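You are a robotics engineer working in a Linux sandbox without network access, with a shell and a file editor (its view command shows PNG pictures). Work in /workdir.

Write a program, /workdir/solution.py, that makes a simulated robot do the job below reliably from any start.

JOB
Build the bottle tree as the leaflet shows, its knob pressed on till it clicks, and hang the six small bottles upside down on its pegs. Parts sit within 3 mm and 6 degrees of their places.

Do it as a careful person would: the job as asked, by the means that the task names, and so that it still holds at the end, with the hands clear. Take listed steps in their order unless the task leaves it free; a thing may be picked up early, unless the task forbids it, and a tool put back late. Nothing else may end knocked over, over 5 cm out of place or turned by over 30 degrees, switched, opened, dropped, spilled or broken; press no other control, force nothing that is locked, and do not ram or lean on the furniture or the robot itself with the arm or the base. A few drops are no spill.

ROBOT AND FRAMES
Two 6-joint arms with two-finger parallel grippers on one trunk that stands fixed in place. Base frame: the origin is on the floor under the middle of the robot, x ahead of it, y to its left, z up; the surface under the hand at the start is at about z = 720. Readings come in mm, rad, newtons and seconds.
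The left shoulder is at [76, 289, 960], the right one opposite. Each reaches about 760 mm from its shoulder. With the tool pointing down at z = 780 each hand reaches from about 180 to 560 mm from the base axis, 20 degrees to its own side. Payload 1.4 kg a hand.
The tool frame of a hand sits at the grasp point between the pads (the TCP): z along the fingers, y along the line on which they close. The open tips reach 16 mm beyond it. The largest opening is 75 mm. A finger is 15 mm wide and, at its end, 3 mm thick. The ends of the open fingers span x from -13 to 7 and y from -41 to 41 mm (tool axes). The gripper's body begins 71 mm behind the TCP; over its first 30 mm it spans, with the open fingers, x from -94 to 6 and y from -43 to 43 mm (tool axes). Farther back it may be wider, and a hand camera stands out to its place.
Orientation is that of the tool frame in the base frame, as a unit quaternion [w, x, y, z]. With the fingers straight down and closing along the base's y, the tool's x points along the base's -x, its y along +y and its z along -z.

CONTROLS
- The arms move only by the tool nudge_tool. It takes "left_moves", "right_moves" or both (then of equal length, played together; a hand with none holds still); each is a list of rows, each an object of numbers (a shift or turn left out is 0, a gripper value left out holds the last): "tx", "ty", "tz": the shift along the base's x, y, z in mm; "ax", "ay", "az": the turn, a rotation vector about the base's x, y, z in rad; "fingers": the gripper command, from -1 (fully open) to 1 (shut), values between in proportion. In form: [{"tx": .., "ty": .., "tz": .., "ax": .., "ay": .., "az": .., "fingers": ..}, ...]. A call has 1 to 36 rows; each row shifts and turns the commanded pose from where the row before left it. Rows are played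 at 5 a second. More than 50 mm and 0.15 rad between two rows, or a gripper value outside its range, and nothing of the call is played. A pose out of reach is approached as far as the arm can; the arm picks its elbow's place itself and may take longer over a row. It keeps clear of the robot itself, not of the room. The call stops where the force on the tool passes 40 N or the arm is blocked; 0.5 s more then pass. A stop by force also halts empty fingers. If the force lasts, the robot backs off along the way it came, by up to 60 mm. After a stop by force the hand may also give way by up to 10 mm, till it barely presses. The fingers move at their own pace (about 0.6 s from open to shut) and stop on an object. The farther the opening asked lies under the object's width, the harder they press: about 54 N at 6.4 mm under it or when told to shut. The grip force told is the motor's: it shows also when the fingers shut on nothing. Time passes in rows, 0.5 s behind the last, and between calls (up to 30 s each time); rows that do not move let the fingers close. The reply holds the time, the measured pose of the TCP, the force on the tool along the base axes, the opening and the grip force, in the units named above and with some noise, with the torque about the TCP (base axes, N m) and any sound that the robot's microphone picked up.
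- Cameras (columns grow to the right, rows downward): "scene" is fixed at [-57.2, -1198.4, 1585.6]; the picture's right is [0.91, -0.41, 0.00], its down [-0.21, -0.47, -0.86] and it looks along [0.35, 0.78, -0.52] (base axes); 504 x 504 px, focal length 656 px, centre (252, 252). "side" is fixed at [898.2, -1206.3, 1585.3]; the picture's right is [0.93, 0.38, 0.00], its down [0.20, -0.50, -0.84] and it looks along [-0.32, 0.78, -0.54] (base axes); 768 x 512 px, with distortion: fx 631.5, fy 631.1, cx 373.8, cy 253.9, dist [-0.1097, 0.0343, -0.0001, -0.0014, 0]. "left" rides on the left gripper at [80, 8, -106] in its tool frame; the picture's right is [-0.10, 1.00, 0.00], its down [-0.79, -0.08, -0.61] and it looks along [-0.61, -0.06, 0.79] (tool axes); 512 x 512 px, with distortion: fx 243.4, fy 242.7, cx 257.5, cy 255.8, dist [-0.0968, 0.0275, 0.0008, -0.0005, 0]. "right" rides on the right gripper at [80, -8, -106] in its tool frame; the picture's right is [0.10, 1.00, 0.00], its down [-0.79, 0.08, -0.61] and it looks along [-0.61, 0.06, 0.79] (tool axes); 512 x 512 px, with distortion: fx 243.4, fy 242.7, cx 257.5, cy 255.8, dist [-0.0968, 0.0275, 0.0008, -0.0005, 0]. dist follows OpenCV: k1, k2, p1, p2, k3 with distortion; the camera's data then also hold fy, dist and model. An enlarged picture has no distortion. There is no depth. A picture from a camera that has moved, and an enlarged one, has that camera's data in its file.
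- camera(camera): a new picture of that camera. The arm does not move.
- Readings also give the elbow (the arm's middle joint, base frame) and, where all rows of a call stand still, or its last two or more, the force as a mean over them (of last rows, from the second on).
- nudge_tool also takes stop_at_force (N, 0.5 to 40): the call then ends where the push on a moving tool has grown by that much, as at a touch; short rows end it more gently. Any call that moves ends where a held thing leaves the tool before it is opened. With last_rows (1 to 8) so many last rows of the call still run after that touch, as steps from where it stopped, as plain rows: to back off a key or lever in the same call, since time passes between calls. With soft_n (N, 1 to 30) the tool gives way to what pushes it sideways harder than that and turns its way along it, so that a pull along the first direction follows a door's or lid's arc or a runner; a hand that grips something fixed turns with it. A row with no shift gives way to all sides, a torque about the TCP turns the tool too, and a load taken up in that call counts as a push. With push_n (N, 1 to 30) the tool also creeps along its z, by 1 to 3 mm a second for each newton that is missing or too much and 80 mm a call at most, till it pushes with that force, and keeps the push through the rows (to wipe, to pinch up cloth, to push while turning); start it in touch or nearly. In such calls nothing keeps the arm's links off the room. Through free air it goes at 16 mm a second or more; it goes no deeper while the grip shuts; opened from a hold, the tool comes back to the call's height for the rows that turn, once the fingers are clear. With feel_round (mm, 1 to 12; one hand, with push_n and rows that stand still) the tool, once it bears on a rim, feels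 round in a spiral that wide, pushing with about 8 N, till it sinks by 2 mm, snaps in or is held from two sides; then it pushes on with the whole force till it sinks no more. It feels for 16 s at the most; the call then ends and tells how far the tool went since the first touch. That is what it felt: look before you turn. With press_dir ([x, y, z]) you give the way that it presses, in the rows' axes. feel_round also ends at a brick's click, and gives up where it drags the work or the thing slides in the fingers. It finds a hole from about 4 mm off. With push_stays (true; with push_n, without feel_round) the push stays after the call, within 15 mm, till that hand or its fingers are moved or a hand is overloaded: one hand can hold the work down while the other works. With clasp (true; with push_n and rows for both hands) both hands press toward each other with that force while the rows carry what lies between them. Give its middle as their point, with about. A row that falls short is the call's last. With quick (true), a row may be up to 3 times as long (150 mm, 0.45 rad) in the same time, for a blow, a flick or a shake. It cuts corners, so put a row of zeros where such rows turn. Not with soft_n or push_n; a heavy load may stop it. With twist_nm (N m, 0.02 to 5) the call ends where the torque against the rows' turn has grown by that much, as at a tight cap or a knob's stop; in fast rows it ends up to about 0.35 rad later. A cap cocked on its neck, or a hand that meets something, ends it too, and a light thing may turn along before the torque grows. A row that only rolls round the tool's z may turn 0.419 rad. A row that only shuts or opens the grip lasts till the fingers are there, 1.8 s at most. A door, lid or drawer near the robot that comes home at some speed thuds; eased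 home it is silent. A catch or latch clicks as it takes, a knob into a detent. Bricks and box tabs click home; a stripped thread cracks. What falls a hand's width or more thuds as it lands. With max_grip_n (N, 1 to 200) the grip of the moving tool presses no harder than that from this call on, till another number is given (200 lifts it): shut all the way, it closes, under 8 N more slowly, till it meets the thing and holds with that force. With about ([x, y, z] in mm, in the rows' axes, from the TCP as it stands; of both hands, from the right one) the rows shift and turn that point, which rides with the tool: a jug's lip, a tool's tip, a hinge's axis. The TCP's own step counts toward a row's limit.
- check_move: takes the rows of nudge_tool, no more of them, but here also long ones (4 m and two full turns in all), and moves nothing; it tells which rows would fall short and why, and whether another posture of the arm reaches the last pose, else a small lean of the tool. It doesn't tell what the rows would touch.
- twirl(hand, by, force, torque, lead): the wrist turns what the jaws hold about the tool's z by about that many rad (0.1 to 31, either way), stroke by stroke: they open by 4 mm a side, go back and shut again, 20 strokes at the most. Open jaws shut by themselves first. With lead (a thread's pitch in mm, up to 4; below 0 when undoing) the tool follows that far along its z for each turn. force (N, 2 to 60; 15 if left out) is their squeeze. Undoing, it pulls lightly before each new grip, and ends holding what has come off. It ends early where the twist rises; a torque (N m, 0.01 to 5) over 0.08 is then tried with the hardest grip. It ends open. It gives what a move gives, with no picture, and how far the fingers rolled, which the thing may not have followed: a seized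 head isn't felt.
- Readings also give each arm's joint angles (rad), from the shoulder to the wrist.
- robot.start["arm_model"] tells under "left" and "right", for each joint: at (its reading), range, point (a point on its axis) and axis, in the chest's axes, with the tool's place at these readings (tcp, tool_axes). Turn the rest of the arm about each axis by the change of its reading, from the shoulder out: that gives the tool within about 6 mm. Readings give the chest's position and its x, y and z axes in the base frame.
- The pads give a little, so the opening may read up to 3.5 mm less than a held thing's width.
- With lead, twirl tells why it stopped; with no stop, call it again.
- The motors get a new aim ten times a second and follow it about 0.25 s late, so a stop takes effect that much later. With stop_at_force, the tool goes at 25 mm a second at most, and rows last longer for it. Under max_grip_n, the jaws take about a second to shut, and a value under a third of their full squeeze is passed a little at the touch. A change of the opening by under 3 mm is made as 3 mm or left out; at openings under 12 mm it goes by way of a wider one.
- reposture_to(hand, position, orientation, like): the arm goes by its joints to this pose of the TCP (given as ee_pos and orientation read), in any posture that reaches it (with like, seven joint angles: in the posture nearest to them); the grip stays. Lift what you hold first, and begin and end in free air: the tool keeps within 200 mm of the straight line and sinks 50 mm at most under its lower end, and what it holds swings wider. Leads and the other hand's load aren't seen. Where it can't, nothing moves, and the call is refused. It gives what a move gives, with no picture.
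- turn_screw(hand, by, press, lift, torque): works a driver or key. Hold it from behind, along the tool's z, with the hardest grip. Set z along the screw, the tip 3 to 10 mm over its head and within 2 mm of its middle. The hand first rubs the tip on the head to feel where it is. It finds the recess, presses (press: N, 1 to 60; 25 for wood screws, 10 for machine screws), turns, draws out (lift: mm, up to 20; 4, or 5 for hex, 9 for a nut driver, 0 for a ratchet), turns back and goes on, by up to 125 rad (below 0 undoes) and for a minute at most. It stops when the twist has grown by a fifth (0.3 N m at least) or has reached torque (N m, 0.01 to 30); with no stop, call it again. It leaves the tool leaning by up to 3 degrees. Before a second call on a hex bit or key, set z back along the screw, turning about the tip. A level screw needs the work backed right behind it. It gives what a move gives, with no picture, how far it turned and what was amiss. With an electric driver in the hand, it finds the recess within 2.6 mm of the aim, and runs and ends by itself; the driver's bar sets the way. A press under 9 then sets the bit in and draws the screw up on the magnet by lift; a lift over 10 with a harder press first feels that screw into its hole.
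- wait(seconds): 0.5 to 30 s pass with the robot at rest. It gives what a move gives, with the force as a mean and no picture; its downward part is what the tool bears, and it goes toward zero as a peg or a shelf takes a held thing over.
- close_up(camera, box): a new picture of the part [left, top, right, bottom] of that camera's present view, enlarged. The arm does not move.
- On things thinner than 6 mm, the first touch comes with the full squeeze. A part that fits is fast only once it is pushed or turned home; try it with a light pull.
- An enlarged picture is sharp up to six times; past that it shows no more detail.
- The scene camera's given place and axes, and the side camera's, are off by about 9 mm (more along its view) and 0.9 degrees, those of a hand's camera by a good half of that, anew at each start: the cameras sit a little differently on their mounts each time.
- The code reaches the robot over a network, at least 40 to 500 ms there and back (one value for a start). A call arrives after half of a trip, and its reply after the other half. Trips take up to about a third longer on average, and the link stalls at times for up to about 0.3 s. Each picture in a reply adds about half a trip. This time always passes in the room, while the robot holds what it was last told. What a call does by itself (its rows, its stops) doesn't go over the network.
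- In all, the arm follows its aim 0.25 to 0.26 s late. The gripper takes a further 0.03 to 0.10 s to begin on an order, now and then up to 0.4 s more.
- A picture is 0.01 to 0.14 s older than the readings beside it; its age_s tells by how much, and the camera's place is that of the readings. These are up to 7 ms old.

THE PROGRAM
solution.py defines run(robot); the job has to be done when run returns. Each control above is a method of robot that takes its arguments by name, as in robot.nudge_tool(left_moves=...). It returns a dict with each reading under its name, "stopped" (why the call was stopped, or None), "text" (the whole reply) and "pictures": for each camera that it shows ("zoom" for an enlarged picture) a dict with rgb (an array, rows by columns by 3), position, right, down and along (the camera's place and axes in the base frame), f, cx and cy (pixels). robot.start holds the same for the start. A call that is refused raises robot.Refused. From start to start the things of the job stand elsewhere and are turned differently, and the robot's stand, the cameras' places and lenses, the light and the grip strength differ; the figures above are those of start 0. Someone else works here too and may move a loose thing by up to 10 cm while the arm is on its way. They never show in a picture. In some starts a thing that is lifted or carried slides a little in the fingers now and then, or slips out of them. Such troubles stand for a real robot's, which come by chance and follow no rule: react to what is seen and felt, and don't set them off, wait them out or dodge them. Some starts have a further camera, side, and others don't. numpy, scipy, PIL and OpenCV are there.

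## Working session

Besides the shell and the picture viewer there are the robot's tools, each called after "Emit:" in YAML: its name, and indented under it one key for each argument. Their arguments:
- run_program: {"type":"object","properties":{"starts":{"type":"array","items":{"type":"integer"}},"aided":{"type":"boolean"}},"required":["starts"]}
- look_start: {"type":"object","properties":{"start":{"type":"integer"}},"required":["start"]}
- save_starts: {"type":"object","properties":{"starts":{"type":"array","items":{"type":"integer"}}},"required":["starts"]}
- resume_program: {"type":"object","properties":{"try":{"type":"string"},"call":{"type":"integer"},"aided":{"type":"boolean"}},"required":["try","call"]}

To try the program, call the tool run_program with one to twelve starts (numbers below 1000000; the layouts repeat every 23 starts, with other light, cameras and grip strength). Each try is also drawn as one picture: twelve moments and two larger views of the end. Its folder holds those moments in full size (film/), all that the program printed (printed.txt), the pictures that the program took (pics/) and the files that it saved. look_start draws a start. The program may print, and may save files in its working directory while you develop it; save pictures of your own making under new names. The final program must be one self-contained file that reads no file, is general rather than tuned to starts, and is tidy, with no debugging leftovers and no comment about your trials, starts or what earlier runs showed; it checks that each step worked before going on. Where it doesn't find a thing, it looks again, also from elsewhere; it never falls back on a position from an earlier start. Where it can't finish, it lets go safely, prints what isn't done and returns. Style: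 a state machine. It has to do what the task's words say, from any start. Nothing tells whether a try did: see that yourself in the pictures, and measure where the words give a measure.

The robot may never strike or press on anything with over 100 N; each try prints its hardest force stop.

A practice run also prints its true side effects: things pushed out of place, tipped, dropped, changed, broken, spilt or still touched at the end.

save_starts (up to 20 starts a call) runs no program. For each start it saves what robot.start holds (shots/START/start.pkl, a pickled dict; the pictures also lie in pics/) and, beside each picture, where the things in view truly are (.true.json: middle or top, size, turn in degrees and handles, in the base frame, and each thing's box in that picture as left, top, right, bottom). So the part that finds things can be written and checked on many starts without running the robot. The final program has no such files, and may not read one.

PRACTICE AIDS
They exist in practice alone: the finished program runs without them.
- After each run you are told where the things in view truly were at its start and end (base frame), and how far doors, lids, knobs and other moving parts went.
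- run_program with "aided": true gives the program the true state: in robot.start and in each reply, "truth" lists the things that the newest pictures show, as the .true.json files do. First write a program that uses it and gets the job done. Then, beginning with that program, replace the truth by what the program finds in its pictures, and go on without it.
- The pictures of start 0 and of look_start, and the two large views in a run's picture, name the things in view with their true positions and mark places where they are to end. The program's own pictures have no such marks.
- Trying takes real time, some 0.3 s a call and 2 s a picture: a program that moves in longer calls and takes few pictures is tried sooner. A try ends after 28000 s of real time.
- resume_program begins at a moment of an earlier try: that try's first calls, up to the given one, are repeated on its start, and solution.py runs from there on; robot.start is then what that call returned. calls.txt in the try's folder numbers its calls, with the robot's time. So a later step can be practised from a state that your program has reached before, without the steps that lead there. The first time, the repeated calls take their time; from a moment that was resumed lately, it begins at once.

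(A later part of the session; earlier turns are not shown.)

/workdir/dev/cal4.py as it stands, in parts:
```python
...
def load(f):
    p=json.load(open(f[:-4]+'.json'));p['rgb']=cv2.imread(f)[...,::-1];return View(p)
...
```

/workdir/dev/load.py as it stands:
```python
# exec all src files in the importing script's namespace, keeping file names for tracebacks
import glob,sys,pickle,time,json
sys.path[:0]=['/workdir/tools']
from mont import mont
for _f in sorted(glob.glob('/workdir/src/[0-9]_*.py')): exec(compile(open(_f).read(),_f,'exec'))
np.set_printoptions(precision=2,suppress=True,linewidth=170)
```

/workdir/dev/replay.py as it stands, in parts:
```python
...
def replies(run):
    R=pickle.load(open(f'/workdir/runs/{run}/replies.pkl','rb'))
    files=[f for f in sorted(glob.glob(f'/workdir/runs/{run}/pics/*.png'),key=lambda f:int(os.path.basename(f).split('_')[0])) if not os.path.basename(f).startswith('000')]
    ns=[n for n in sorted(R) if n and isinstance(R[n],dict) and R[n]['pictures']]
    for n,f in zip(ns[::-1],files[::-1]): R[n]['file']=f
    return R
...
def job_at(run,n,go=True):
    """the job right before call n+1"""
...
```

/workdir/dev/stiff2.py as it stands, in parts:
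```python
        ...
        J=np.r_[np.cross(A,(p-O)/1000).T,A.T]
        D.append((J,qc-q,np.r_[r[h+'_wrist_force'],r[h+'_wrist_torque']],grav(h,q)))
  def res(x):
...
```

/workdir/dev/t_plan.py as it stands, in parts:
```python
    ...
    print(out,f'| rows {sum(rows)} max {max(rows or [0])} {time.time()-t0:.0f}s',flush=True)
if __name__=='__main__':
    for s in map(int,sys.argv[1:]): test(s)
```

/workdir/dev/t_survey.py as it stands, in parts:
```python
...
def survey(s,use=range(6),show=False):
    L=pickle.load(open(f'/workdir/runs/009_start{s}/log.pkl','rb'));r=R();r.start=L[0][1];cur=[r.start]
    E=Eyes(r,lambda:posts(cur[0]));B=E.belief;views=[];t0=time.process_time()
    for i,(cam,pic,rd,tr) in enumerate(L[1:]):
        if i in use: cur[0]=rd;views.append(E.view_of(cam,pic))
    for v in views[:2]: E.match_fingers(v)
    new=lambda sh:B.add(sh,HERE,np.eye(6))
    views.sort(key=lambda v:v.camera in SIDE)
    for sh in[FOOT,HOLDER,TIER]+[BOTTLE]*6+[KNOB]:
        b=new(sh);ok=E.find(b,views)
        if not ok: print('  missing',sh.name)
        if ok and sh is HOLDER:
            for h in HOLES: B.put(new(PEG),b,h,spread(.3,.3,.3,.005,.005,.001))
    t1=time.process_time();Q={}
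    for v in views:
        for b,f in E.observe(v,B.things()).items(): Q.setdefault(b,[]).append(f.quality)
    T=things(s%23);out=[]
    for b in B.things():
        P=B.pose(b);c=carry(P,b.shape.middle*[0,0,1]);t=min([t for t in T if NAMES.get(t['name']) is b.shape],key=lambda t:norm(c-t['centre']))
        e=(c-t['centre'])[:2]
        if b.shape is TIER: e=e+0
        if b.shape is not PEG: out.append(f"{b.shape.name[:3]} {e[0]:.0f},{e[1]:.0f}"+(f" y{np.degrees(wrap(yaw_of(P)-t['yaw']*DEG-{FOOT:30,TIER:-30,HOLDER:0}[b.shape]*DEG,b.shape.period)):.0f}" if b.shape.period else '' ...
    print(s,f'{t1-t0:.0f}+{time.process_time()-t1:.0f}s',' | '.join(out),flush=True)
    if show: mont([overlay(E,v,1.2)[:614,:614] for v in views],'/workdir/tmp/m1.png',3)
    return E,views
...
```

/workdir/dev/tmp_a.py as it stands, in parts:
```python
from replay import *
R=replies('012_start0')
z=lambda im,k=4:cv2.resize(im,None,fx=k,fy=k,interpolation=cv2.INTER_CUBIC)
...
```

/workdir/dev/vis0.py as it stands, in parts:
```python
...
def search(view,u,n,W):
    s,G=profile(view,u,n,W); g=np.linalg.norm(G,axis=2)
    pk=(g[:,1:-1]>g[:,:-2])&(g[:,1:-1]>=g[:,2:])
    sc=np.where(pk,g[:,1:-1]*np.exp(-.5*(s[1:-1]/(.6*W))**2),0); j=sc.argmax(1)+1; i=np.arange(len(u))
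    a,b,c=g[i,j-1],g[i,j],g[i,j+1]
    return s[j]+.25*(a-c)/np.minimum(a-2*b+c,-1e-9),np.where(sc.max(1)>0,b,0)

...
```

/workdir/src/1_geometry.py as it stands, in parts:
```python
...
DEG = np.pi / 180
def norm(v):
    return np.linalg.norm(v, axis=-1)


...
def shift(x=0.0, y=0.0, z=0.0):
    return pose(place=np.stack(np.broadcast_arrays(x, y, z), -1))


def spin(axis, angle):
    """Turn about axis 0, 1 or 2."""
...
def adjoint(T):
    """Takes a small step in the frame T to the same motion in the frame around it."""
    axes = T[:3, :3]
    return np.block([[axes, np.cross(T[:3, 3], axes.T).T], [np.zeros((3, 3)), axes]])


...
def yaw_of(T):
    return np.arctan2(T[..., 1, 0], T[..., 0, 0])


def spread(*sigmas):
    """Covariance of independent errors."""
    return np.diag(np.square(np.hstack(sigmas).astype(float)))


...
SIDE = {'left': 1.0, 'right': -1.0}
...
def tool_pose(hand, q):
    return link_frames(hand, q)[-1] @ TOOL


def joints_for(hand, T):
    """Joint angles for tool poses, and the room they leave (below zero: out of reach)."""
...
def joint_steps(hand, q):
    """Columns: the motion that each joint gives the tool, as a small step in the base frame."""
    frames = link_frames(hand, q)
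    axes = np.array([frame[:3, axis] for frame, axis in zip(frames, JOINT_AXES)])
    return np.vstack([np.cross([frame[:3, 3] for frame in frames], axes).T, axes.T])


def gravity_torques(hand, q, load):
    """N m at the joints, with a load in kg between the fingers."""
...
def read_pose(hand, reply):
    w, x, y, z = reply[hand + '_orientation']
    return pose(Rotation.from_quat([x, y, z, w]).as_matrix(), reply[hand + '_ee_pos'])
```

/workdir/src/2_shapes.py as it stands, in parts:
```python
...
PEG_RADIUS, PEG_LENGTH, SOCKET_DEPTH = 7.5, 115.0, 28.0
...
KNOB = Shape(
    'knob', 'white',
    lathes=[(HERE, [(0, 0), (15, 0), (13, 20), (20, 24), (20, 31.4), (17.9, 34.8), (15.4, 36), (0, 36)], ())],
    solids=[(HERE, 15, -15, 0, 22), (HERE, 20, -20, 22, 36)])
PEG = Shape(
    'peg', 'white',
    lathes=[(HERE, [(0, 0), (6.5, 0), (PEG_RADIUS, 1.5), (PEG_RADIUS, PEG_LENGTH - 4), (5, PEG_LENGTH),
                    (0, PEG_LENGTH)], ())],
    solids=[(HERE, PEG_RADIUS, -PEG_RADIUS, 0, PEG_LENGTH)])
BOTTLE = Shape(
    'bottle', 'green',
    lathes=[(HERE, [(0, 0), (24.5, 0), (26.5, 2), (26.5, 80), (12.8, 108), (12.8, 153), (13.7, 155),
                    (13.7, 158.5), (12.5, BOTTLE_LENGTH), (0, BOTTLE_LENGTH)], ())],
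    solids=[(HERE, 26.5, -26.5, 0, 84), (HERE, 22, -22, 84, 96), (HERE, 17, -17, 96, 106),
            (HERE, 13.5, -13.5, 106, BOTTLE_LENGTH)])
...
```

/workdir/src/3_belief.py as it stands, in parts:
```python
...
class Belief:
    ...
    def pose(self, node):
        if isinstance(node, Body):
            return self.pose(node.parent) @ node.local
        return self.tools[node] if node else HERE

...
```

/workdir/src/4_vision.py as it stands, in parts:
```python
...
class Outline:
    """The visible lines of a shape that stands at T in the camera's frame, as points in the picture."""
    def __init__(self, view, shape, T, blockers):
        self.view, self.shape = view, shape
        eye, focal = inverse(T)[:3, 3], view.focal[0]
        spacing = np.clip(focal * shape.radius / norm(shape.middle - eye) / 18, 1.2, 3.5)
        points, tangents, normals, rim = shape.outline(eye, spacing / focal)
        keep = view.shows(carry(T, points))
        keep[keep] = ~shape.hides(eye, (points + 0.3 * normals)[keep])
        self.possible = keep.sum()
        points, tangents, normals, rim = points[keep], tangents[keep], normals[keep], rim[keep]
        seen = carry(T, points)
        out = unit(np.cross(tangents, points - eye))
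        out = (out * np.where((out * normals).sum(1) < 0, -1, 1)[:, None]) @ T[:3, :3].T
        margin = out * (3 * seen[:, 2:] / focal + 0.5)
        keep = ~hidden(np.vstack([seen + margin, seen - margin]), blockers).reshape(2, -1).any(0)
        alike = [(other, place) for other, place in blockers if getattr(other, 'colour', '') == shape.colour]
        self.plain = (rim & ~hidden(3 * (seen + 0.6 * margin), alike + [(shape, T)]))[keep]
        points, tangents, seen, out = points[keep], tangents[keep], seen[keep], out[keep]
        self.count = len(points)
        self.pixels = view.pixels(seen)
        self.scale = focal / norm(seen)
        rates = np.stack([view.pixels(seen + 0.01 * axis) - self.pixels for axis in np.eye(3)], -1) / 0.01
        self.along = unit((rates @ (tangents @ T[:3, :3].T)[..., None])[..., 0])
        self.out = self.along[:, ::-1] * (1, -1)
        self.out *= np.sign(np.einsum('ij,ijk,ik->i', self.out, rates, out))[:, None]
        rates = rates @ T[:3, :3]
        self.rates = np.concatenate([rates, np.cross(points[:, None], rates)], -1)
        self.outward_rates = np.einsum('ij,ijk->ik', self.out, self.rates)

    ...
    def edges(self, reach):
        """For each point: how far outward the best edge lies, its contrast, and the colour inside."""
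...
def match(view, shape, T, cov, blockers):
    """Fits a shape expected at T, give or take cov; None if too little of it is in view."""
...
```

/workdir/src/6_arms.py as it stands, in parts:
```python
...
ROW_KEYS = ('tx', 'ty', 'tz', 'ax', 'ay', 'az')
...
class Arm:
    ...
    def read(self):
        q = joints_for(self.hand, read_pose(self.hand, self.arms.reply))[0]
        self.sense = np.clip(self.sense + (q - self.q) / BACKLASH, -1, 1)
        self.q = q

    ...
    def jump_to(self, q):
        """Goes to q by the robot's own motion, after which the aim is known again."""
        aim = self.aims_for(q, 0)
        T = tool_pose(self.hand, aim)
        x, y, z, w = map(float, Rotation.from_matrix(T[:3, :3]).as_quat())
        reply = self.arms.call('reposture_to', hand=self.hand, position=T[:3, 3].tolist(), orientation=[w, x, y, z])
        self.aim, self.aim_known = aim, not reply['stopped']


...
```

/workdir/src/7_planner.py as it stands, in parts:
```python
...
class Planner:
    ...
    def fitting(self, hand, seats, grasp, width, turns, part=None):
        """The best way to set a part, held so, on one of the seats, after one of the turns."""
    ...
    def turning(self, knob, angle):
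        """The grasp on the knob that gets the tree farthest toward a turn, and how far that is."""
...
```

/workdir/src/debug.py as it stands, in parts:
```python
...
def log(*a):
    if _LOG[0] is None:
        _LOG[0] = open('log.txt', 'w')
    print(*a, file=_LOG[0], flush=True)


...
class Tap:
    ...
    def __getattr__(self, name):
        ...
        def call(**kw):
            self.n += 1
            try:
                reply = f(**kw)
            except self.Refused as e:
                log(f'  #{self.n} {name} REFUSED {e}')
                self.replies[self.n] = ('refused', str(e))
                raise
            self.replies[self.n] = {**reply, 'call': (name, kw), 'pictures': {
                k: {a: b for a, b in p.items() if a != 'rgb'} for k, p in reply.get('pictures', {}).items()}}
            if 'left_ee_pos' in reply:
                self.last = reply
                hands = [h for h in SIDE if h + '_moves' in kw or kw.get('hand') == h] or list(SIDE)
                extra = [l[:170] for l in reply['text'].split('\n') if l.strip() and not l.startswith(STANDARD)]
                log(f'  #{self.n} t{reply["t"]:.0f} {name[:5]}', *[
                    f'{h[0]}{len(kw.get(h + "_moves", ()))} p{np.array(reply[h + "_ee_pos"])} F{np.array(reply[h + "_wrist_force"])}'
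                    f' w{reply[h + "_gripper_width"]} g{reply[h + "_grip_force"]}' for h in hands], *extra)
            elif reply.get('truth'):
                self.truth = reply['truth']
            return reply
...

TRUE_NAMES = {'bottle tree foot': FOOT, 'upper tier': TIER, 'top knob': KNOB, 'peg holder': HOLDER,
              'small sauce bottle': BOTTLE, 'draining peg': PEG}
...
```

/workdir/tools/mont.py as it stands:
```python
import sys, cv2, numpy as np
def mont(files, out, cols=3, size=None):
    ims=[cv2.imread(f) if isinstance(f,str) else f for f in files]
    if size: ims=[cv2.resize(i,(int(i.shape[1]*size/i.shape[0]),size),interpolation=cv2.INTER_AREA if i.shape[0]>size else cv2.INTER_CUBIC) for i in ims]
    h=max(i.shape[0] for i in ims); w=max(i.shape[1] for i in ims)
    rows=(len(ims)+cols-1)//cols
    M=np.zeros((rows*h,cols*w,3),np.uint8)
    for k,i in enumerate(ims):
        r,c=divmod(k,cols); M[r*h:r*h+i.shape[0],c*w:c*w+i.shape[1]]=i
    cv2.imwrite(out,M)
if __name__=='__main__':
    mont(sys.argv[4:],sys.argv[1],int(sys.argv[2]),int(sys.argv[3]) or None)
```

```bash
cd /workdir/dev && sed -i 's/        self.count = len(points)$/        self.points, self.count = points, len(points)/' ../src/4_vision.py && python - <<'E'
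p='/workdir/src/2_shapes.py';s=open(p).read()
s=s.replace("[(0, 0), (6.5, 0), (PEG_RADIUS, 1.5), (PEG_RADIUS, PEG_LENGTH - 4)","[(0, 0), (5, 0), (PEG_RADIUS, 4), (PEG_RADIUS, PEG_LENGTH - 4)")
open(p,'w').write(s)
E
cat > resid.py <<'E'
from replay import *
_G=load._G
def views(runs):
    class U(pickle.Unpickler):
        def persistent_load(s,k): return _G[k]
    return [(r,)+v for r in runs for v in U(open(f'/workdir/tmp/views_{r}.pkl','rb')).load()]
def resid(V,shape,bins,key=lambda p:p[:,2],sel=None):
    rows=[]
    for r,view,sh,T,bl,n in V:
        if sh is not shape: continue
        mid=adjoint(shift(*shape.middle))
        f=match(view,shape,T,mid@spread(.7,.7,1.5,.01,.01,.005)@mid.T,bl)
        if not f or f.quality<.6: continue
        o=Outline(view,shape,f.T,bl);off,con,col=o.edges(4)
        ok=con>.03
        rows.append(np.c_[o.points,off/o.scale,o.plain,o.scale][ok]);view.cache={}
    R=np.vstack(rows);print(shape.name,len(rows))
    if sel: R=R[sel(R)]
    k=key(R)
    for a,b in zip(bins,bins[1:]):
        m=(k>=a)&(k<b)
        if m.sum()>8: print(f'  [{a},{b}) n{m.sum()} r{np.median(norm(R[m,:2])):.1f} res {np.median(R[m,3]):+.2f} iqr {np.subtract(*np.percentile(R[m,3],[75,25])):.2f}')
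if __name__=='__main__':
    V=views(['012_start0','012_start4','012_start6','012_start16'])
    resid(V,PEG,[-.1,.1,2,3.9,4.1,10,30,60,90,105,110.9,111.1,113,114.9,116])
    resid(V,KNOB,[-.1,.1,3,7,12,16,19,22,23.9,24.1,27,31.3,31.5,34.7,34.9,35.9,37])
    resid(V,BOTTLE,[-.1,.1,1.9,2.1,10,30,60,70,75,79.9,80.1,85,90,95,100,105,110,115,125,140,150,154.9,155.1,158.4,158.6,161])
E
python resid.py
```

```text
peg 149
  [-0.1,0.1) n297 r5.0 res +0.03 iqr 0.17
  [0.1,2) n117 r5.1 res +0.08 iqr 0.11
  [2,3.9) n234 r6.8 res +0.09 iqr 0.12
  [3.9,4.1) n426 r7.5 res +0.04 iqr 0.12
  [4.1,10) n558 r7.5 res +0.06 iqr 0.16
  [10,30) n2024 r7.5 res +0.02 iqr 0.16
  [30,60) n4216 r7.5 res +0.02 iqr 0.13
  [60,90) n2242 r7.5 res +0.00 iqr 0.17
  [90,105) n673 r7.5 res -0.03 iqr 0.12
  [105,110.9) n341 r7.5 res -0.04 iqr 0.13
  [110.9,111.1) n80 r7.5 res -0.10 iqr 0.17
  [111.1,113) n86 r7.4 res -0.08 iqr 0.12
  [113,114.9) n216 r6.2 res -0.03 iqr 0.16
  [114.9,116) n543 r5.0 res +0.02 iqr 0.15
knob 44
  [-0.1,0.1) n742 r15.0 res +0.00 iqr 0.05
  [0.1,3) n180 r14.9 res +0.03 iqr 0.12
  [3,7) n223 r14.6 res -0.03 iqr 0.12
  [7,12) n238 r14.1 res -0.14 iqr 0.13
  [12,16) n129 r13.7 res -0.26 iqr 0.12
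  [19,22) n162 r15.0 res -0.22 iqr 0.21
  [22,23.9) n174 r18.0 res -0.02 iqr 0.08
  [23.9,24.1) n747 r20.0 res +0.01 iqr 0.08
  [24.1,27) n78 r20.0 res +0.03 iqr 0.08
  [27,31.3) n131 r20.0 res +0.02 iqr 0.13
  [31.3,31.5) n122 r20.0 res -0.11 iqr 0.14
  [31.5,34.7) n83 r18.9 res +0.15 iqr 0.17
  [34.7,34.9) n397 r17.9 res -0.05 iqr 0.15
  [34.9,35.9) n107 r16.6 res +0.02 iqr 0.11
  [35.9,37) n705 r15.4 res +0.00 iqr 0.07
bottle 3
  [1.9,2.1) n21 r26.5 res -0.31 iqr 0.22
  [10,30) n15 r26.5 res +0.04 iqr 0.14
  [30,60) n21 r26.5 res +0.16 iqr 0.17
  [60,70) n9 r26.5 res -0.13 iqr 0.39
  [79.9,80.1) n18 r26.5 res -1.24 iqr 0.61
  [90,95) n12 r20.4 res -0.67 iqr 1.01
  [95,100) n9 r17.8 res -0.39 iqr 0.34
  [110,115) n10 r12.8 res -0.40 iqr 0.53
  [115,125) n14 r12.8 res -0.29 iqr 0.48
  [125,140) n25 r12.8 res -0.03 iqr 0.34
  [140,150) n16 r12.8 res -0.04 iqr 0.18
  [150,154.9) n12 r12.8 res -0.03 iqr 0.61
  [158.6,161) n26 r12.5 res +0.04 iqr 0.28
```

```bash
cd /workdir && python - <<'E'
p='/workdir/src/2_shapes.py';s=open(p).read()
s=s.replace("(15, 0), (13, 20), (20, 24), (20, 31.4), (17.9, 34.8), (15.4, 36), (0, 36)], ())],","(15, 0), (12.6, 20), (20, 24), (20, 31), (19.3, 33), (17.8, 34.8), (15.4, 36), (0, 36)], ())],")
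open(p,'w').write(s)
E
for s in 4 6 16; do echo "--- $s"; awk '/== fit/{p=1;printf "\n%s: ",$3} /== (choose|fetch|turn)/{p=0} p&&/trim/{printf "T%s ",substr($0,index($0,"->")+3,16)} p&&/ nudge/{f=$0; sub(/.* F/,"F",f); sub(/ w[0-9].* g[0-9.]+/,"",f)} p&&/gap/{printf "| %s %s ",substr($0,7,18),f}' runs/012_start$s/log.txt | tr -s ' '; echo; done
```

```text
--- 4

@23: T[ 0. -1.3 -1.3 | [ 1.6 -5.1 19.3 -0 F[-0.2 -0.7 4.2] | [ 6.6 -17.4 18.5 F[ 0.3 -1.1 9. ] | [ 11.2 -27.8 17. F[-2.5 1.8 5.7] 
@47: T[ 1. 0.4 0.1 | [-1.5 -0.5 1.4 0 F[ 6.6 -5.1 1.6] | [ 0.1 -0.2 -0.3 0 F[ 0.3 -0.4 1.9] | [-11.1 -5.4 -37.7 F[ 1.2 -0.5 -2.1] 
@70: T[ 0.3 -0.1 3.7 | [ 0.6 -1. 20.2 -0 F[-1.1 -0.8 2.6] | [ 0.2 -0.9 0.1 -0 F[-0.5 -0.2 5. ] | [ 1.6 -1.8 -1.4 -0 F[-3.9 2. 4. ] 
@92: T[-0.2 0. 1.3 | [-0. 0.2 20.7 0 F[-5.6 1.5 1.1] | [-0.1 0.1 2.9 0 F[-4.1 4.4 5.2] | [-9.7 -0.6 -3.8 -0 F[-2.5 0.5 1.2] 
@116: T[ 0.3 -0.7 -2.3 | [ 3.1 0.6 20.9 0 F[ 5.9 1.7 -0.1] | [ 3.6 0.6 0.3 0 F[8.2 1.5 0.9] | [ 4.8 0.5 -0.2 0 F[ 0.9 -1.1 -1.7] 
@137: T[-0.7 0.5 2.2 | [ 1.1 -1.4 21.8 -0 F[-3.6 -4.2 -1.1] | [ 1. -1.1 -0.6 -0 F[-1.2 -0.4 3.2] | [ -6.1 24.1 -28.5 F[ 0. 0.2 -2.9] 
@161: T[-0.1 -1.1 -1.5 | [-0.3 -0.5 19.6 0 F[ 1.2 -0.7 3.7] | [ 1.5 -0.7 -0.9 0 F[ 0. -0.4 3.2] | [-12.8 -27.1 -28.1 F[ 0.6 0.5 -3.1] 
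--- 6

@22: T[ 0.1 -1. 2.2 | [-0.1 -0.2 16.6 -0 F[ 0.7 -0.1 2.5] | [-0.4 -0. -0.1 0 F[0.2 0.8 1.5] | [-0.8 -0.8 -1.1 -0 F[0.4 1.6 7.5] 
@45: T[-0.5 -0.6 -0.8 | [ 0.1 0. 3.8 -0 F[ 8.7 -3.8 2. ] | [ 0.3 0.3 1.7 0 F[ 7.5 -3.7 1.7] | [ 0.3 0. -0.2 0 F[ 0.4 -0.2 0.5] heard: snap 
@67: T[ 0.1 -0.6 -1.9 | [-0.4 -2.2 20. -0 F[-5.1 1.2 1.9] | [-0.7 -2.4 -0.5 -0 F[-5.8 3.3 2.9] | [-7.4 -5.6 -5.5 -1 F[-2.3 0.2 1.5] 
@87: T[-0.3 0.2 3.4 | [ 0.2 -3.4 23.5 -0 F[-1.3 -0.6 3.2] | [ 1.2 -3.8 7.6 -0 F[-2.9 -2.4 7.4] | [11.8 -2.7 -0.2 -1 F[-2.3 1. 3.7] 
@122: T[-1.1 -0. -0.7 | [-2.4 -1.3 21.2 -0 F[10.3 -0.7 -1.2] | [-0.8 -1.9 -0.5 -0 F[ 8.7 -1. -1.7] | [ 4.8 7.4 -14.7 F[-1.2 -0.7 -2.8] 
@145: T[-0.6 0.5 -2.1 | [ 4.3 0.4 17.8 0 F[-6. 2.3 -1. ] | [ 2.7 1.4 -3.7 0 F[-0.2 1.1 3.2] | [ 24.3 21.6 -24.6 F[ 1.1 -0.8 -2.6] 
--- 16

@24: T[-2.3 1.9 -1.6 | [10.2 -5.6 21.4 -1 F[0. 0.7 3.5] | [17.2 -8.7 21.7 -2 F[0.2 1. 7.3] | [ 23.7 -15.3 20.6 F[-2.1 1.1 7.1] 
@48: T[-0.3 -0.1 -1. | [-1.5 0.3 2. 0 F[ 8.3 -4.6 2.4] | [ 0.3 0.1 -2.5 0 F[ 2.1 -2.2 2.9] | [-14.1 -3.3 -40.1 F[ 0.4 -0.4 -1.7] 
@70: T[-1.4 0.7 -4.1 | [-0.6 -1.1 21.6 -0 F[ 7.5 -1.6 0.3] | [-1. -0.8 0.9 -0 F[1.8 1. 3.1] | [-4. -3.3 -2.3 -1 F[-6.2 3. 3.3] 
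@93: T[-0.4 -0.4 -1.5 | [ 0.9 -0.3 20.6 -0 F[-1.2 -2.1 3.2] | [ 0.7 -1.7 2. -0 F[-7.3 4.7 5.2] | [ 9.8 -5.5 -4.9 -0 F[-4.3 2.6 2.8] 
@120: T[-0.1 -0.5 0.3 | [-1.2 -0.4 20.1 0 F[-6. -2.8 0.9] | [-0.2 0.3 -2.9 0 F[ 0.8 -0.2 3.1] | [ 6.2 5. -9.8 0 F[-3.1 0.7 3.3] 
@145: T[ 0.2 -0.6 1.3 | [-0. -1.7 19.6 -0 F[-4.8 3.1 -0.4] | [-0.9 -3.5 -1.4 -0 F[-3.3 3. 0.4] | [ 4.5 7.9 -16.9 F[ 0.2 -0.4 -3.8] 
@167: T[ 0.2 0.2 -1.9 | [ 0.9 0.7 19.2 0 F[ 4.4 -8.1 0.7] | [-1.1 0.9 -1.8 0 F[ 5. -9.2 1.2] | [ 2.2 12.5 -17.7 F[ 1. 0.8 -1.8] 
```

```bash
cd /workdir && sed -n 20,62p runs/012_start4/log.txt | sed -E 's/ bott[0-9]:q[0-9.]+(s[0-9]+)?(d[0-9]+)?//g' | cut -c1-150; grep -h "heard" runs/012_start*/log.txt | cut -c1-140
```

```text
  #15 t35 nudge r8 p[ 299.9 -334.3 1018.4] F[3.6 0.2 3.3] w75.0 g0.0
  #16 t38 nudge l11 p[457.2 309.5 865.5] F[-0.7  1.4  2.7] w63.0 g0.1
  #17 look left f243 foot0:q0.83e(-2,5,-1) hold0:q0.94 tier0:q0.88 knob0:q0.98 peg4:q0.96
  #18 t41 nudge l7 p[487.7 281.  809.9] F[-5.7  0.3  1.4] w63.0 g0.0
  #20 t42 nudge l2 p[488.6 278.3 811. ] F[0.4 0.6 0.6] w63.0 g0.0
  #21 t44 nudge l2 p[486.  279.4 810. ] F[ 0.2 -0.8  0.7] w63.0 g0.1
  trim [ 0.6  2.7 -1.  -0.6  0.4  0.2] -> [-0.  -0.5 -0.7 -0.2  0.6  0.3]
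  #22 t45 nudge l1 p[484.9 279.7 809.6] F[-1.8 -1.   1.3] w47.1 g50.0
  #23 t48 nudge l7 p[481.9 279.4 859.9] F[-0.4 -0.7 -4.8] w47.1 g49.8
== fit @23 t48 cpu19 
  #24 t51 nudge l13 p[442.5 -16.  961.3] F[-2.   0.9  0. ] w47.1 g50.1
  #25 look left f243 foot0:q0.91e(-2,5,-1) tier0:q0.81d310e(-2,18,-0)
  #26 look right f1364 foot0:q0.82e(-2,6,-1) tier0:q0.95d4e(-0,17,-1)
  #27 t54 nudge l6 p[445.4 -16.4 947. ] F[ 4.2 -3.4  0.5] w46.9 g49.8
  #28 look left f704 foot0:q0.92s16e(-2,6,-1) tier0:q0.87d3e(-3,17,-0)
  #29 t56 nudge l2 p[446.8 -18.3 947.6] F[ 1.8 -1.2 -0.5] w46.9 g50.4
  #30 t57 nudge l2 p[447.3 -18.2 947. ] F[-2.5  1.5 -1.5] w46.9 g49.8
  #31 t58 nudge l2 p[447.2 -18.3 946.6] F[-2.5  2.4 -0.7] w46.9 g49.5
  #32 t59 nudge l2 p[447.5 -17.9 944.8] F[-2.2  1.7 -0.9] w46.9 g49.7
  trim [ 0.2  2.3  0.6  0.6 -0.6  0.9] -> [ 0.  -1.3 -1.3  0.1 -0.6  0.7]
  #33 look left f686 foot0:q0.92e(-2,6,-1) tier0:q0.86e(-3,17,0)
  #34 t62 nudge l5 p[451.6 -17.  939.9] F[-0.2 -0.7  4.2] w46.9 g49.8
  gap [ 1.6 -5.1 19.3 -0.8 -0.3  0.3]
  #35 t64 nudge l7 p[458.8 -22.2 939. ] F[ 0.3 -1.1  9. ] w46.9 g50.4
  gap [  6.6 -17.4  18.5  -3.5  -1.4   0.1]
  #36 t66 nudge l10 p[465.5 -26.2 937.4] F[-2.5  1.8  5.7] w46.9 g49.3
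  gap [ 11.2 -27.8  17.   -5.7  -2.3  -0.1]
  #37 t68 nudge l2 p[465.8 -26.8 938.9] F[-1.1  0.8  1.6] w46.9 g49.4
  #38 t69 nudge l1 p[465.9 -26.7 938.9] F[-2.6  1.5 -1.4] w61.9 g0.0
  #39 t71 nudge l7 p[427.1  -7.3 996.1] F[ 6.  -3.7  1.3] w61.9 g0.1
  #40 look left f243 foot0:q0.98e(-2,6,-1) tier0:q0.08
== choose @40 t71 cpu21 
== fetch @40 t71 cpu21 left knob0
  #41 t75 nudge l15 p[489.  377.7 807.4] F[ 1.5 -0.5  2.4] w65.0 g0.0
  #42 look left f243 knob0:q0.99
  #43 t78 nudge l7 p[536.8 377.9 756. ] F[-5.5 -0.9  1.8] w65.0 g0.1
  #44 look left f754 knob0:q0.95
  #45 t80 nudge l2 p[532.4 381.6 754.8] F[ 0.8  0.4 -1.3] w65.0 g0.0
  trim [-4.5 -4.  -0.3  0.3 -0.7 -0.1] -> [-0.7 -0.1 -1.3 -1.   0.2 -0. ]
  #46 t81 nudge l1 p[530.9 382.3 754.2] F[ 2.6  0.4 -0.8] w38.9 g50.1
  #47 t83 nudge l7 p[529.1 381.5 806.9] F[-0.4  0.3 -3.8] w38.9 g49.9
== fit @47 t83 cpu21 
  #48 t88 nudge l17 p[449.3 -16.9 989.3] F[1.3 0.5 2.5] w38.9 g50.0
  #54 t111 nudge l12 p[431.9 -69.8 941.1] F[-4.6  4.1  4.2] w38.8 g53.8 heard: snap
  #60 t97 nudge l1 p[464.   -2.4 899.2] F[-0.3 -0.7  0.5] w53.8 g0.0 heard: thud
  #158 t236 nudge l1 p[441.5  60.8 918.7] F[ 0.  -0.2 -1.6] w29.0 g0.1 heard: thud
  #62 t105 nudge l1 p[441.3 -11.4 912. ] F[ 3.4 -1.1 -0.4] w53.9 g0.1 heard: thud
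  #151 t248 nudge r1 p[387.3   1.6 907.2] F[ 0.9  0.4 -0.1] w28.6 g0.1 heard: thud
  #56 t98 nudge l12 p[501.6  58.  944.5] F[ 0.4 -0.2  0.5] w38.9 g57.2 heard: snap
```

```bash
cd /workdir/dev && cat > moves.py <<'E'
from replay import *
# reconstruct aims from the recorded calls alone
def moves(run):
    R=replies(run);aim={};out=[];last=R[0]
    for n in sorted(R):
        r=R[n]
        if not n or isinstance(r,tuple) or 'left_ee_pos' not in r: continue
        name,kw=r['call']
        for h in SIDE:
            q0,q1=[joints_for(h,read_pose(h,x))[0] for x in(last,r)]
            if name=='reposture_to' and kw['hand']==h:
                w,x,y,z=kw['orientation'];aim[h]=pose(Rotation.from_quat([x,y,z,w]).as_matrix(),kw['position'])
            if h+'_moves' in kw and h in aim:
                A=[aim[h]]
                for row in kw[h+'_moves']:
                    T=A[-1];A.append(pose(Rotation.from_rotvec([row[k] for k in ROW_KEYS[3:]]).as_matrix()@T[:3,:3],T[:3,3]+[row[k] for k in ROW_KEYS[:3]]))
                aim[h]=A[-1]
                out.append(dict(run=run,n=n,hand=h,q0=q0,q1=q1,aims=joints_for(h,np.array(A))[0],grip=r[h+'_grip_force'],w=r[h+'_gripper_width'],F=np.array(r[h+'_wrist_force']),M=np.array(r[h+'_wrist_torque']),fingers='fingers' in kw[h+'_moves'][0]))
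        last=r
    return out
if __name__=='__main__':
    M=[m for s in(0,4,6,16) for m in moves(f'012_start{s}')]
    np.set_printoptions(precision=1)
    for s in(0,4,6,16):
      for h in SIDE:
        ms=[m for m in M if m['run']==f'012_start{s}' and m['hand']==h and m['grip']<5 and not m['fingers']]
        o=f'{s} {h[0]}'
        for j in range(6):
            d=np.array([(m['aims'][-1,j]-m['q1'][j],np.sign(m['aims'][-1,j]-m['aims'][-3,j]),gravity_torques(h,m['q1'],0)[j]) for m in ms if len(m['aims'])>5 and abs(m['q1'][j]-m['q0'][j])>.02 and abs(m['aims'][-1,j]-m['aims'][-3,j])>.004])
            if len(d)<5: continue
            X=np.c_[np.ones(len(d)),d[:,1]];c=np.linalg.lstsq(X,d[:,0],rcond=None)[0];X2=np.c_[X,d[:,2],d[:,1]*abs(d[:,2])];c2=np.linalg.lstsq(X2,d[:,0],rcond=None)[0]
            o+=f' | j{j+1} n{len(d)} {c*1e3} {np.std(d[:,0]-X@c)*1e3:.1f}>{np.std(d[:,0]-X2@c2)*1e3:.1f}'
        print(o)
    pickle.dump(M,open('/workdir/tmp/moves.pkl','wb'))
E
python moves.py
```

```text
0 l | j1 n9 [0.9 7.9] 1.1>1.1 | j2 n12 [-2.4 28. ] 7.2>2.1 | j3 n8 [-2.7 26.6] 6.0>5.7 | j4 n12 [-4.9 25.1] 5.2>5.0 | j5 n8 [-1.4 17.9] 5.3>4.4 | j6 n10 [-0.5 11.9] 2.0>0.9
0 r | j1 n8 [1.4 8.6] 1.4>1.4 | j2 n11 [ 1.  24.9] 8.3>3.3 | j3 n10 [-3.9 19.7] 7.8>7.3 | j4 n10 [-2.5 29.2] 8.2>6.2 | j5 n7 [-2.  19.9] 4.6>4.0 | j6 n7 [ 2.4 16.5] 2.7>2.5
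4 l | j1 n8 [-1.8  7.6] 1.5>1.5 | j2 n10 [-1.2 22.4] 4.5>1.4 | j3 n9 [-6.3 17.4] 4.3>3.9 | j4 n10 [ 2.  26.5] 5.2>4.9 | j5 n5 [-1.3 19.4] 6.0>4.2 | j6 n7 [-1.7 16.3] 2.3>1.4
4 r | j1 n7 [0.5 9.3] 2.3>2.3 | j2 n8 [-1.5 24.1] 6.5>3.5 | j3 n7 [-0.2 18.6] 2.4>0.2 | j4 n7 [-3.6 19.1] 16.3>12.0 | j6 n6 [ 0.5 17.1] 2.6>2.4
6 l | j1 n14 [0.  6.4] 2.1>2.1 | j2 n16 [-2.6 26.2] 5.4>1.8 | j3 n12 [-3.4 18.1] 2.6>2.5 | j4 n16 [-0.6 27.3] 3.6>3.4 | j5 n11 [-0.2 21.6] 5.7>5.5 | j6 n13 [ 0.8 12.5] 2.8>2.7
6 r
16 l | j1 n11 [-0.1  8.2] 4.5>4.5 | j2 n14 [-0.7 25.6] 5.9>3.6 | j3 n14 [-4.8 20.1] 7.0>6.9 | j4 n13 [ 2.8 28.1] 5.5>5.1 | j5 n9 [ 1.3 20.3] 8.3>7.4 | j6 n11 [-1.3 14.7] 5.7>5.7
16 r
```

```bash
cd /workdir/dev && cat > tmp_a.py <<'E'
from load import *
M=pickle.load(open('/workdir/tmp/moves.pkl','rb'))
np.set_printoptions(precision=1)
W,H=500,330
ims=[]
for j in range(6):
    rows=[]
    for m in M:
        A=m['aims'][:,j]
        if m['fingers'] or m['grip']>5 and m['w']>30: continue
        dq=m['q1'][j]-m['q0'][j]
        # play simulation sense: last direction
        if abs(dq)<.004: continue
        s=np.sign(dq)
        ext=(A*s).max()-A[-1]*s
        if ext>.002: continue
        if (np.diff(A)*s)[-4:].min()<-.003: continue
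        rows.append(((A[-1]-m['q1'][j])*s*1e3,s,gravity_torques(m['hand'],m['q1'],0)[j],abs(dq),abs(A[-1]-A[-2]),m['q1'][j],len(A),[0,4,6,16].index(int(m['run'][9:]))*2+(m['hand']=='left')))
    R=np.array(rows);R=R[(R[:,0]>0)&(R[:,0]<55)]
    for k,(x,nm) in enumerate([(R[:,2],'tau'),(np.log10(R[:,3]),'logdq'),(R[:,5],'q')]):
        im=np.full((170,W,3),255,np.uint8)
        for xi,r in zip(x,R): cv2.circle(im,(int(10+480*(xi-x.min())/(np.ptp(x)+1e-9)),int(168-r[0]*3)),2,(0,0,220) if r[1]>0 else (220,0,0),-1)
        for y in range(0,60,10): cv2.line(im,(0,168-y*3),(8,168-y*3),(0,0,0))
        cv2.putText(im,f'j{j+1} {nm} {x.min():.2f}..{x.max():.2f}',(20,14),0,.45,(0,0,0));cv2.rectangle(im,(0,0),(W-1,169),(0,0,0));ims.append(im)
mont(ims,'/workdir/tmp/m1.png',3)
E
python tmp_a.py
```

```text
(no output)
```

View /workdir/tmp/m1.png

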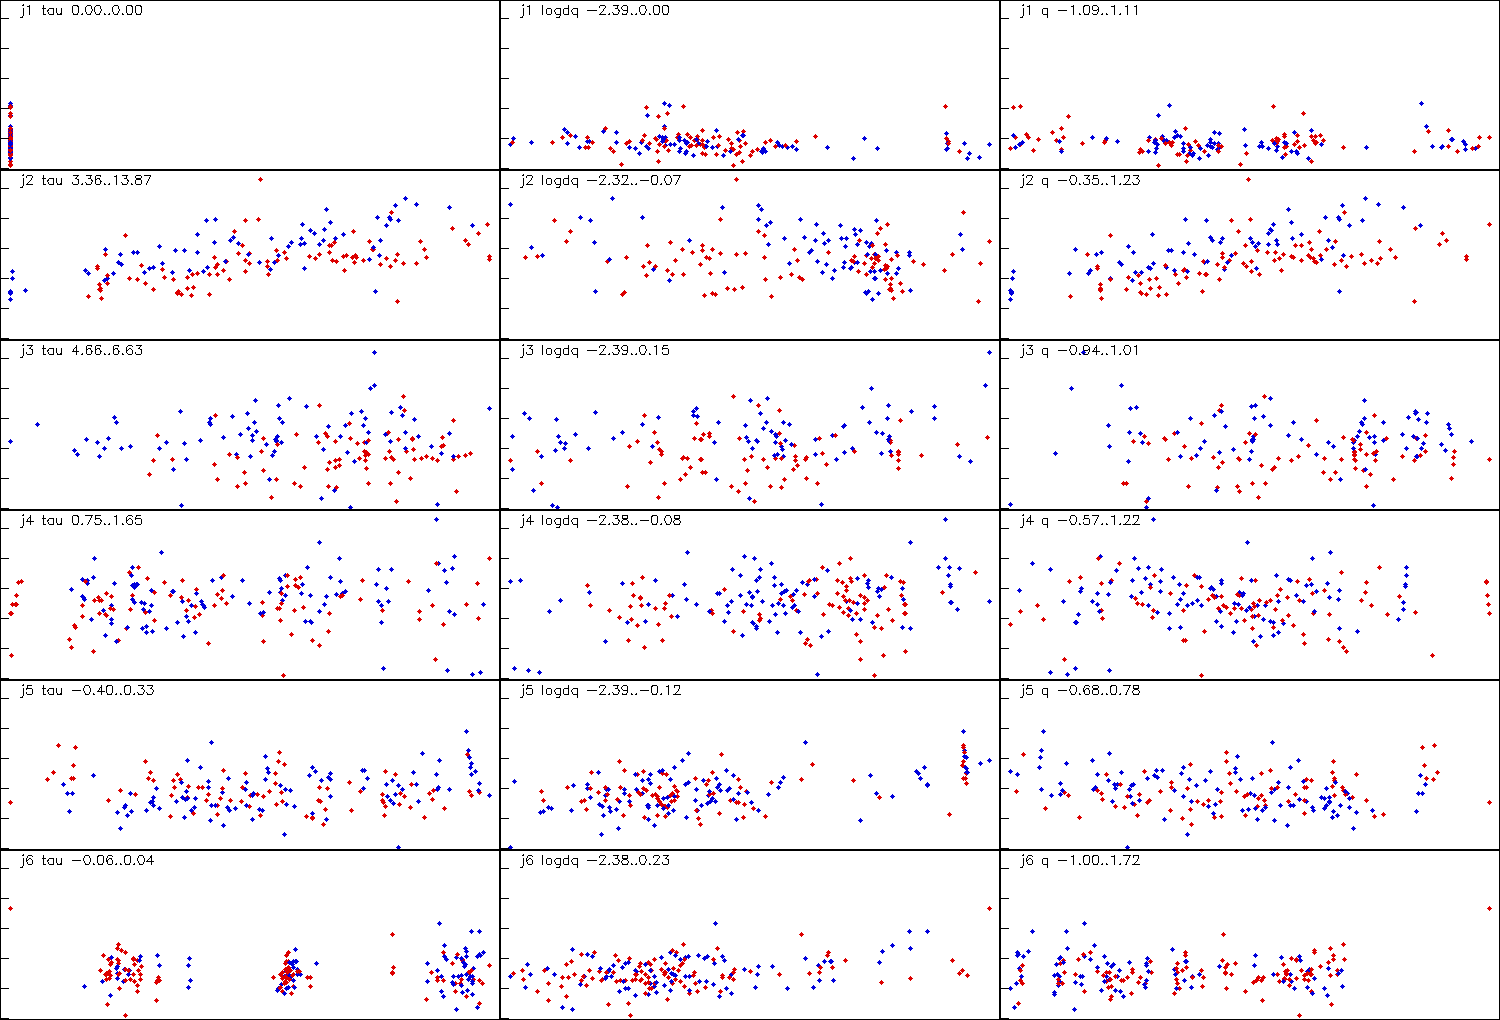

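```bash
cd /workdir/dev && cat > tmp_a.py <<'E'
from load import *
M=pickle.load(open('/workdir/tmp/moves.pkl','rb'))
for j in range(6):
    rows=[]
    for m in M:
        A=m['aims'][:,j]
        if m['fingers'] or m['grip']>5 and m['w']>30: continue
        dq=m['q1'][j]-m['q0'][j]
        if abs(dq)<.004: continue
        s=np.sign(dq)
        if (A*s).max()-A[-1]*s>.002 or (np.diff(A)*s)[-4:].min()<-.003: continue
        rows.append(((A[-1]-m['q1'][j])*s*1e3,s,gravity_torques(m['hand'],m['q1'],0)[j],abs(dq),abs(A[-1]-A[-2]),m['q1'][j],len(A),[0,4,6,16].index(int(m['run'][9:]))*2+(m['hand']=='left'),m['n']))
    R=np.array(rows);R=R[(R[:,0]>0)&(R[:,0]<48)]
    ws=np.arange(2,500,1.);out={}
    for mode in(0,1):
        ss=np.zeros(len(ws));s0=0;n=0
        for g in range(8):
            r=R[R[:,7]==g]
            if len(r)<18: continue
            X=np.c_[np.ones(len(r)),r[:,1],r[:,2]];f=lambda X:((r[:,0]-X@np.linalg.lstsq(X,r[:,0],rcond=None)[0])**2).sum()
            s0+=f(X);n+=len(r)-3;k=r[:,1] if mode else 1
            ss+=[f(np.c_[X,k*np.sin(w*r[:,5]),k*np.cos(w*r[:,5])]) for w in ws]
        b=np.argsort(ss)[:4];print('j',j+1,'mode',mode,'sd %.1f'%np.sqrt(s0/n),'median %.2f'%np.median(ss/s0),[(int(ws[i]),round(ss[i]/s0,2)) for i in b])
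E
python tmp_a.py
```

```text
j 1 mode 0 sd 3.5 median 0.91 [(487, np.float64(0.81)), (486, np.float64(0.82)), (497, np.float64(0.82)), (496, np.float64(0.83))]
j 1 mode 1 sd 3.5 median 0.91 [(232, np.float64(0.8)), (233, np.float64(0.81)), (214, np.float64(0.82)), (235, np.float64(0.82))]
j 2 mode 0 sd 5.0 median 0.92 [(356, np.float64(0.73)), (355, np.float64(0.75)), (357, np.float64(0.78)), (262, np.float64(0.8))]
j 2 mode 1 sd 5.0 median 0.92 [(349, np.float64(0.81)), (348, np.float64(0.81)), (301, np.float64(0.82)), (304, np.float64(0.82))]
j 3 mode 0 sd 6.8 median 0.92 [(391, np.float64(0.79)), (19, np.float64(0.79)), (392, np.float64(0.8)), (85, np.float64(0.81))]
j 3 mode 1 sd 6.8 median 0.92 [(182, np.float64(0.79)), (181, np.float64(0.81)), (29, np.float64(0.81)), (201, np.float64(0.81))]
j 4 mode 0 sd 7.3 median 0.93 [(88, np.float64(0.82)), (21, np.float64(0.83)), (22, np.float64(0.83)), (480, np.float64(0.83))]
j 4 mode 1 sd 7.3 median 0.93 [(395, np.float64(0.74)), (381, np.float64(0.78)), (396, np.float64(0.78)), (493, np.float64(0.8))]
j 5 mode 0 sd 6.1 median 0.94 [(412, np.float64(0.84)), (274, np.float64(0.84)), (413, np.float64(0.84)), (280, np.float64(0.85))]
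j 5 mode 1 sd 6.1 median 0.94 [(487, np.float64(0.84)), (486, np.float64(0.84)), (485, np.float64(0.85)), (488, np.float64(0.85))]
j 6 mode 0 sd 4.7 median 0.93 [(218, np.float64(0.83)), (8, np.float64(0.85)), (123, np.float64(0.85)), (423, np.float64(0.85))]
j 6 mode 1 sd 4.7 median 0.93 [(171, np.float64(0.82)), (23, np.float64(0.83)), (122, np.float64(0.84)), (498, np.float64(0.84))]
```

```bash
cd /workdir/dev && cat > tmp_a.py <<'E'
from load import *
M=pickle.load(open('/workdir/tmp/moves.pkl','rb'))
for j in range(6):
    prev={};P=[]
    for m in M:
        A=m['aims'][:,j];key=(m['run'],m['hand']);dq=m['q1'][j]-m['q0'][j];s=np.sign(dq)
        contact=m['fingers'] or (m['grip']>5 and len(A) in(11,13))
        if abs(dq)<.001: continue
        ok=not contact and (A*s).max()-A[-1]*s<.002 and (np.diff(A)*s)[-4:].min()>-.003
        cur=((A[-1]-m['q1'][j])*s*1e3,s) if ok else None
        if cur and not 0<cur[0]<50: cur=None
        if cur and prev.get(key): P.append((abs(dq),cur[1]==prev[key][1],cur[0]-prev[key][0],len(A)<=3))
        prev[key]=cur
    P=np.array(P);o=f'j{j+1}'
    for same in(1,0):
        o+=' SAME' if same else ' REV'
        for a,b in((.001,.008),(.008,.02),(.02,.05),(.05,.15),(.15,3)):
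            m=(P[:,1]==same)&(P[:,0]>=a)&(P[:,0]<b)
            o+=f' | n{m.sum()} {np.median(P[m,2]):+.0f}±{1.48*np.median(abs(P[m,2]-np.median(P[m,2]))):.1f}' if m.sum()>3 else ' | -'
    print(o)
E
python tmp_a.py
```

```text
j1 SAME | n5 +1±0.9 | n8 +1±1.7 | n30 +1±3.5 | - | n5 +5±2.4 REV | n10 -3±4.1 | n8 +3±2.1 | n6 +2±2.7 | - | -
j2 SAME | n7 +2±9.3 | n5 +4±8.7 | n12 +0±3.0 | n9 +6±8.4 | n8 +10±21.4 REV | n6 -10±19.6 | - | n6 +1±5.1 | n9 +10±6.6 | n16 +1±3.8
j3 SAME | n7 -1±3.9 | n5 +7±6.4 | n12 +2±5.8 | n12 +2±15.1 | n4 +7±6.8 REV | n14 -5±12.5 | - | n12 +8±9.8 | n5 -16±10.2 | n13 +5±6.6
j4 SAME | - | - | n11 +5±7.0 | n23 -0±10.0 | - REV | n6 +2±14.0 | n19 -4±14.3 | n7 -2±13.8 | n11 +1±16.3 | n15 +4±15.0
j5 SAME | n7 +0±2.7 | n13 +3±6.0 | n16 +4±11.4 | - | - REV | n16 -8±6.0 | n23 +2±11.5 | n24 +4±5.8 | n6 +13±5.1 | n9 -2±5.8
j6 SAME | n10 +2±3.9 | n11 -1±5.0 | n18 -2±5.4 | n4 +1±10.5 | n4 +22±9.6 REV | n17 -2±9.0 | n26 +2±3.9 | n25 +1±8.2 | - | n11 +4±5.1
```

```bash
cd /workdir/dev && cat > tmp_a.py <<'E'
from replay import *
import re
for run in('012_start0','012_start6'):
    R=replies(run);L=open(f'/workdir/runs/{run}/log.txt').read()
    n=int(re.search(r'== turn @(\d+)',L)[1]);J,r=job_at(run,n);print(run,'turn',J.fitting.turn/DEG,J.planner.turning(J.knob,J.fitting.turn)[1]/DEG)
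    for k in range(n,n+14):
        r=R[k]
        t={x['name']:x for x in r.get('truth') or ()} if r['pictures'] else {}
        if t: print(k,[(a[-4:],t[a]['centre'],t[a]['yaw']) for a in('bottle tree foot','upper tier','top knob') if a in t])
        elif 'left_ee_pos' in r:
            h='left' if 'left_moves' in r['call'][1] else 'right';print(k,h,len(r['call'][1][h+'_moves']),'yaw %.1f'%(yaw_of(read_pose(h,r)@spin(2,np.pi/2))/DEG),r[h+'_wrist_force'],r[h+'_wrist_torque'],r[h+'_gripper_width'])
M=pickle.load(open('/workdir/tmp/moves.pkl','rb'))
X=[]
for m in M:
    T=tool_pose(m['hand'],m['q1']);p=T[:3,3]/1000;S=joint_steps(m['hand'],m['q1']).copy();S[:3]/=1000
    X.append(np.r_[np.r_[m['F'],m['M']+np.cross(p,m['F'])]@S,m['aims'][-1]-m['q1']])
X=np.array(X)
for j in range(6):
    c=np.polyfit(X[:,j],X[:,6+j],1);print(j+1,'K %.1f off %.1f sd %.1f mrad'%(-1/c[0],c[1]*1e3,np.std(X[:,6+j]-np.polyval(c,X[:,j]))*1e3))
E
python tmp_a.py
```

```text
/workdir/src/7_planner.py:246: RuntimeWarning: invalid value encountered in divide
  costs += hold.cost + 5 * (angle / strokes)[:, None] + 0.3 * (hand == 'left')
Traceback (most recent call last):
  File "/workdir/dev/tmp_a.py", line 5, in <module>
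    n=int(re.search(r'== turn @(\d+)',L)[1]);J,r=job_at(run,n);print(run,'turn',J.fitting.turn/DEG,J.planner.turning(J.knob,J.fitting.turn)[1]/DEG)
                                                                                                   ~~~~~~~~~~~~~~~~~~~~~~~~~~~~~~~~~~~~~~~~^^^
TypeError: 'NoneType' object is not subscriptable
```

```bash
cd /workdir/dev && sed -i 's/J,r=job_at(run,n);print/J,r=job_at(run,n);J.choose();print/' tmp_a.py && python tmp_a.py
```

```text
012_start0 turn 90.0 90.0
170 [('foot', [524.0, -90.0, 785.0], -90.0), ('tier', [534.0, -90.0, 878.0], -90.0), ('knob', [523.0, -90.0, 933.0], 20.0)]
171 right 11 yaw 76.0 [-5.1, -4.7, -3.6] [0.15, -0.05, -0.01] 64.0
172 [('foot', [524.0, -90.0, 785.0], -90.0), ('tier', [534.0, -90.0, 878.0], -90.0), ('knob', [523.0, -90.0, 933.0], 20.0)]
173 right 7 yaw 75.8 [-7.3, -4.0, -1.5] [-0.07, 0.04, -0.1] 64.0
174 [('foot', [524.0, -90.0, 785.0], -90.0), ('tier', [534.0, -90.0, 878.0], -90.0), ('knob', [523.0, -90.0, 933.0], 20.0)]
175 right 2 yaw 75.5 [-4.8, -3.3, 0.0] [0.11, -0.02, 0.0] 64.0
176 right 1 yaw 75.6 [-4.4, -3.6, -0.1] [0.06, 0.01, -0.01] 38.1
177 right 19 yaw 163.9 [-7.9, -0.3, -0.2] [0.12, -0.05, -0.29] 38.1
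178 right 2 yaw 165.0 [-3.1, -0.7, -0.1] [0.09, 0.0, 0.0] 38.1
179 right 2 yaw 165.0 [-1.8, 1.0, -0.6] [0.03, -0.01, -0.07] 38.1
180 right 1 yaw 165.0 [-4.0, 0.2, -0.9] [0.05, -0.05, 0.01] 64.4
181 right 7 yaw 165.2 [-0.9, 1.5, -3.3] [-0.07, -0.05, -0.06] 64.4
182 [('foot', [528.0, -93.0, 785.0], -30.0), ('tier', [533.0, -84.0, 878.0], -28.0), ('knob', [528.0, -93.0, 933.0], 109.0)]
183 right 13 yaw 114.8 [2.6, -1.5, 2.3] [0.05, 0.02, 0.08] 74.9
012_start6 turn 59.99999999999999 59.99999999999999
103 [('foot', [520.0, 58.0, 785.0], 87.0), ('tier', [526.0, 67.0, 878.0], -33.0), ('knob', [520.0, 58.0, 933.0], -168.0)]
104 left 11 yaw 26.5 [-8.0, 1.9, -3.1] [0.03, -0.09, 0.06] 64.0
105 [('foot', [520.0, 58.0, 785.0], 87.0), ('tier', [526.0, 67.0, 878.0], -33.0), ('knob', [520.0, 58.0, 933.0], -168.0)]
106 left 8 yaw 25.8 [-0.4, 1.2, 2.0] [-0.04, 0.11, -0.1] 64.0
107 [('foot', [520.0, 58.0, 785.0], 87.0), ('tier', [526.0, 67.0, 878.0], -33.0), ('knob', [520.0, 58.0, 933.0], -168.0)]
108 left 2 yaw 25.5 [-4.1, 1.2, -0.6] [-0.11, 0.01, 0.03] 64.0
109 left 1 yaw 25.5 [2.1, -1.1, 1.6] [-0.05, 0.02, -0.02] 38.6
110 left 14 yaw 83.4 [-6.8, 5.2, -0.7] [0.02, 0.11, -0.34] 38.6
111 left 2 yaw 84.3 [-1.3, 1.5, 0.0] [0.07, 0.09, 0.01] 38.6
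112 left 2 yaw 84.3 [-0.1, 1.2, -0.1] [0.06, 0.08, 0.05] 38.6
113 left 1 yaw 84.3 [0.6, 0.4, -0.4] [0.04, 0.02, 0.01] 63.7
114 left 7 yaw 84.5 [0.4, 1.0, -2.9] [-0.1, -0.02, -0.08] 63.7
115 [('foot', [518.0, 55.0, 785.0], 118.0), ('tier', [518.0, 66.0, 878.0], 0.0), ('knob', [518.0, 55.0, 933.0], -110.0)]
116 left 13 yaw 108.8 [-0.2, -0.3, 3.1] [-0.03, 0.11, 0.0] 39.7
1 K 169.8 off 0.0 sd 5.8 mrad
2 K 127.0 off 1.5 sd 21.4 mrad
3 K 97.7 off -2.0 sd 9.2 mrad
4 K 1379.4 off -5.7 sd 25.0 mrad
5 K 70.2 off -0.3 sd 16.7 mrad
6 K 15.2 off 0.1 sd 12.7 mrad
```

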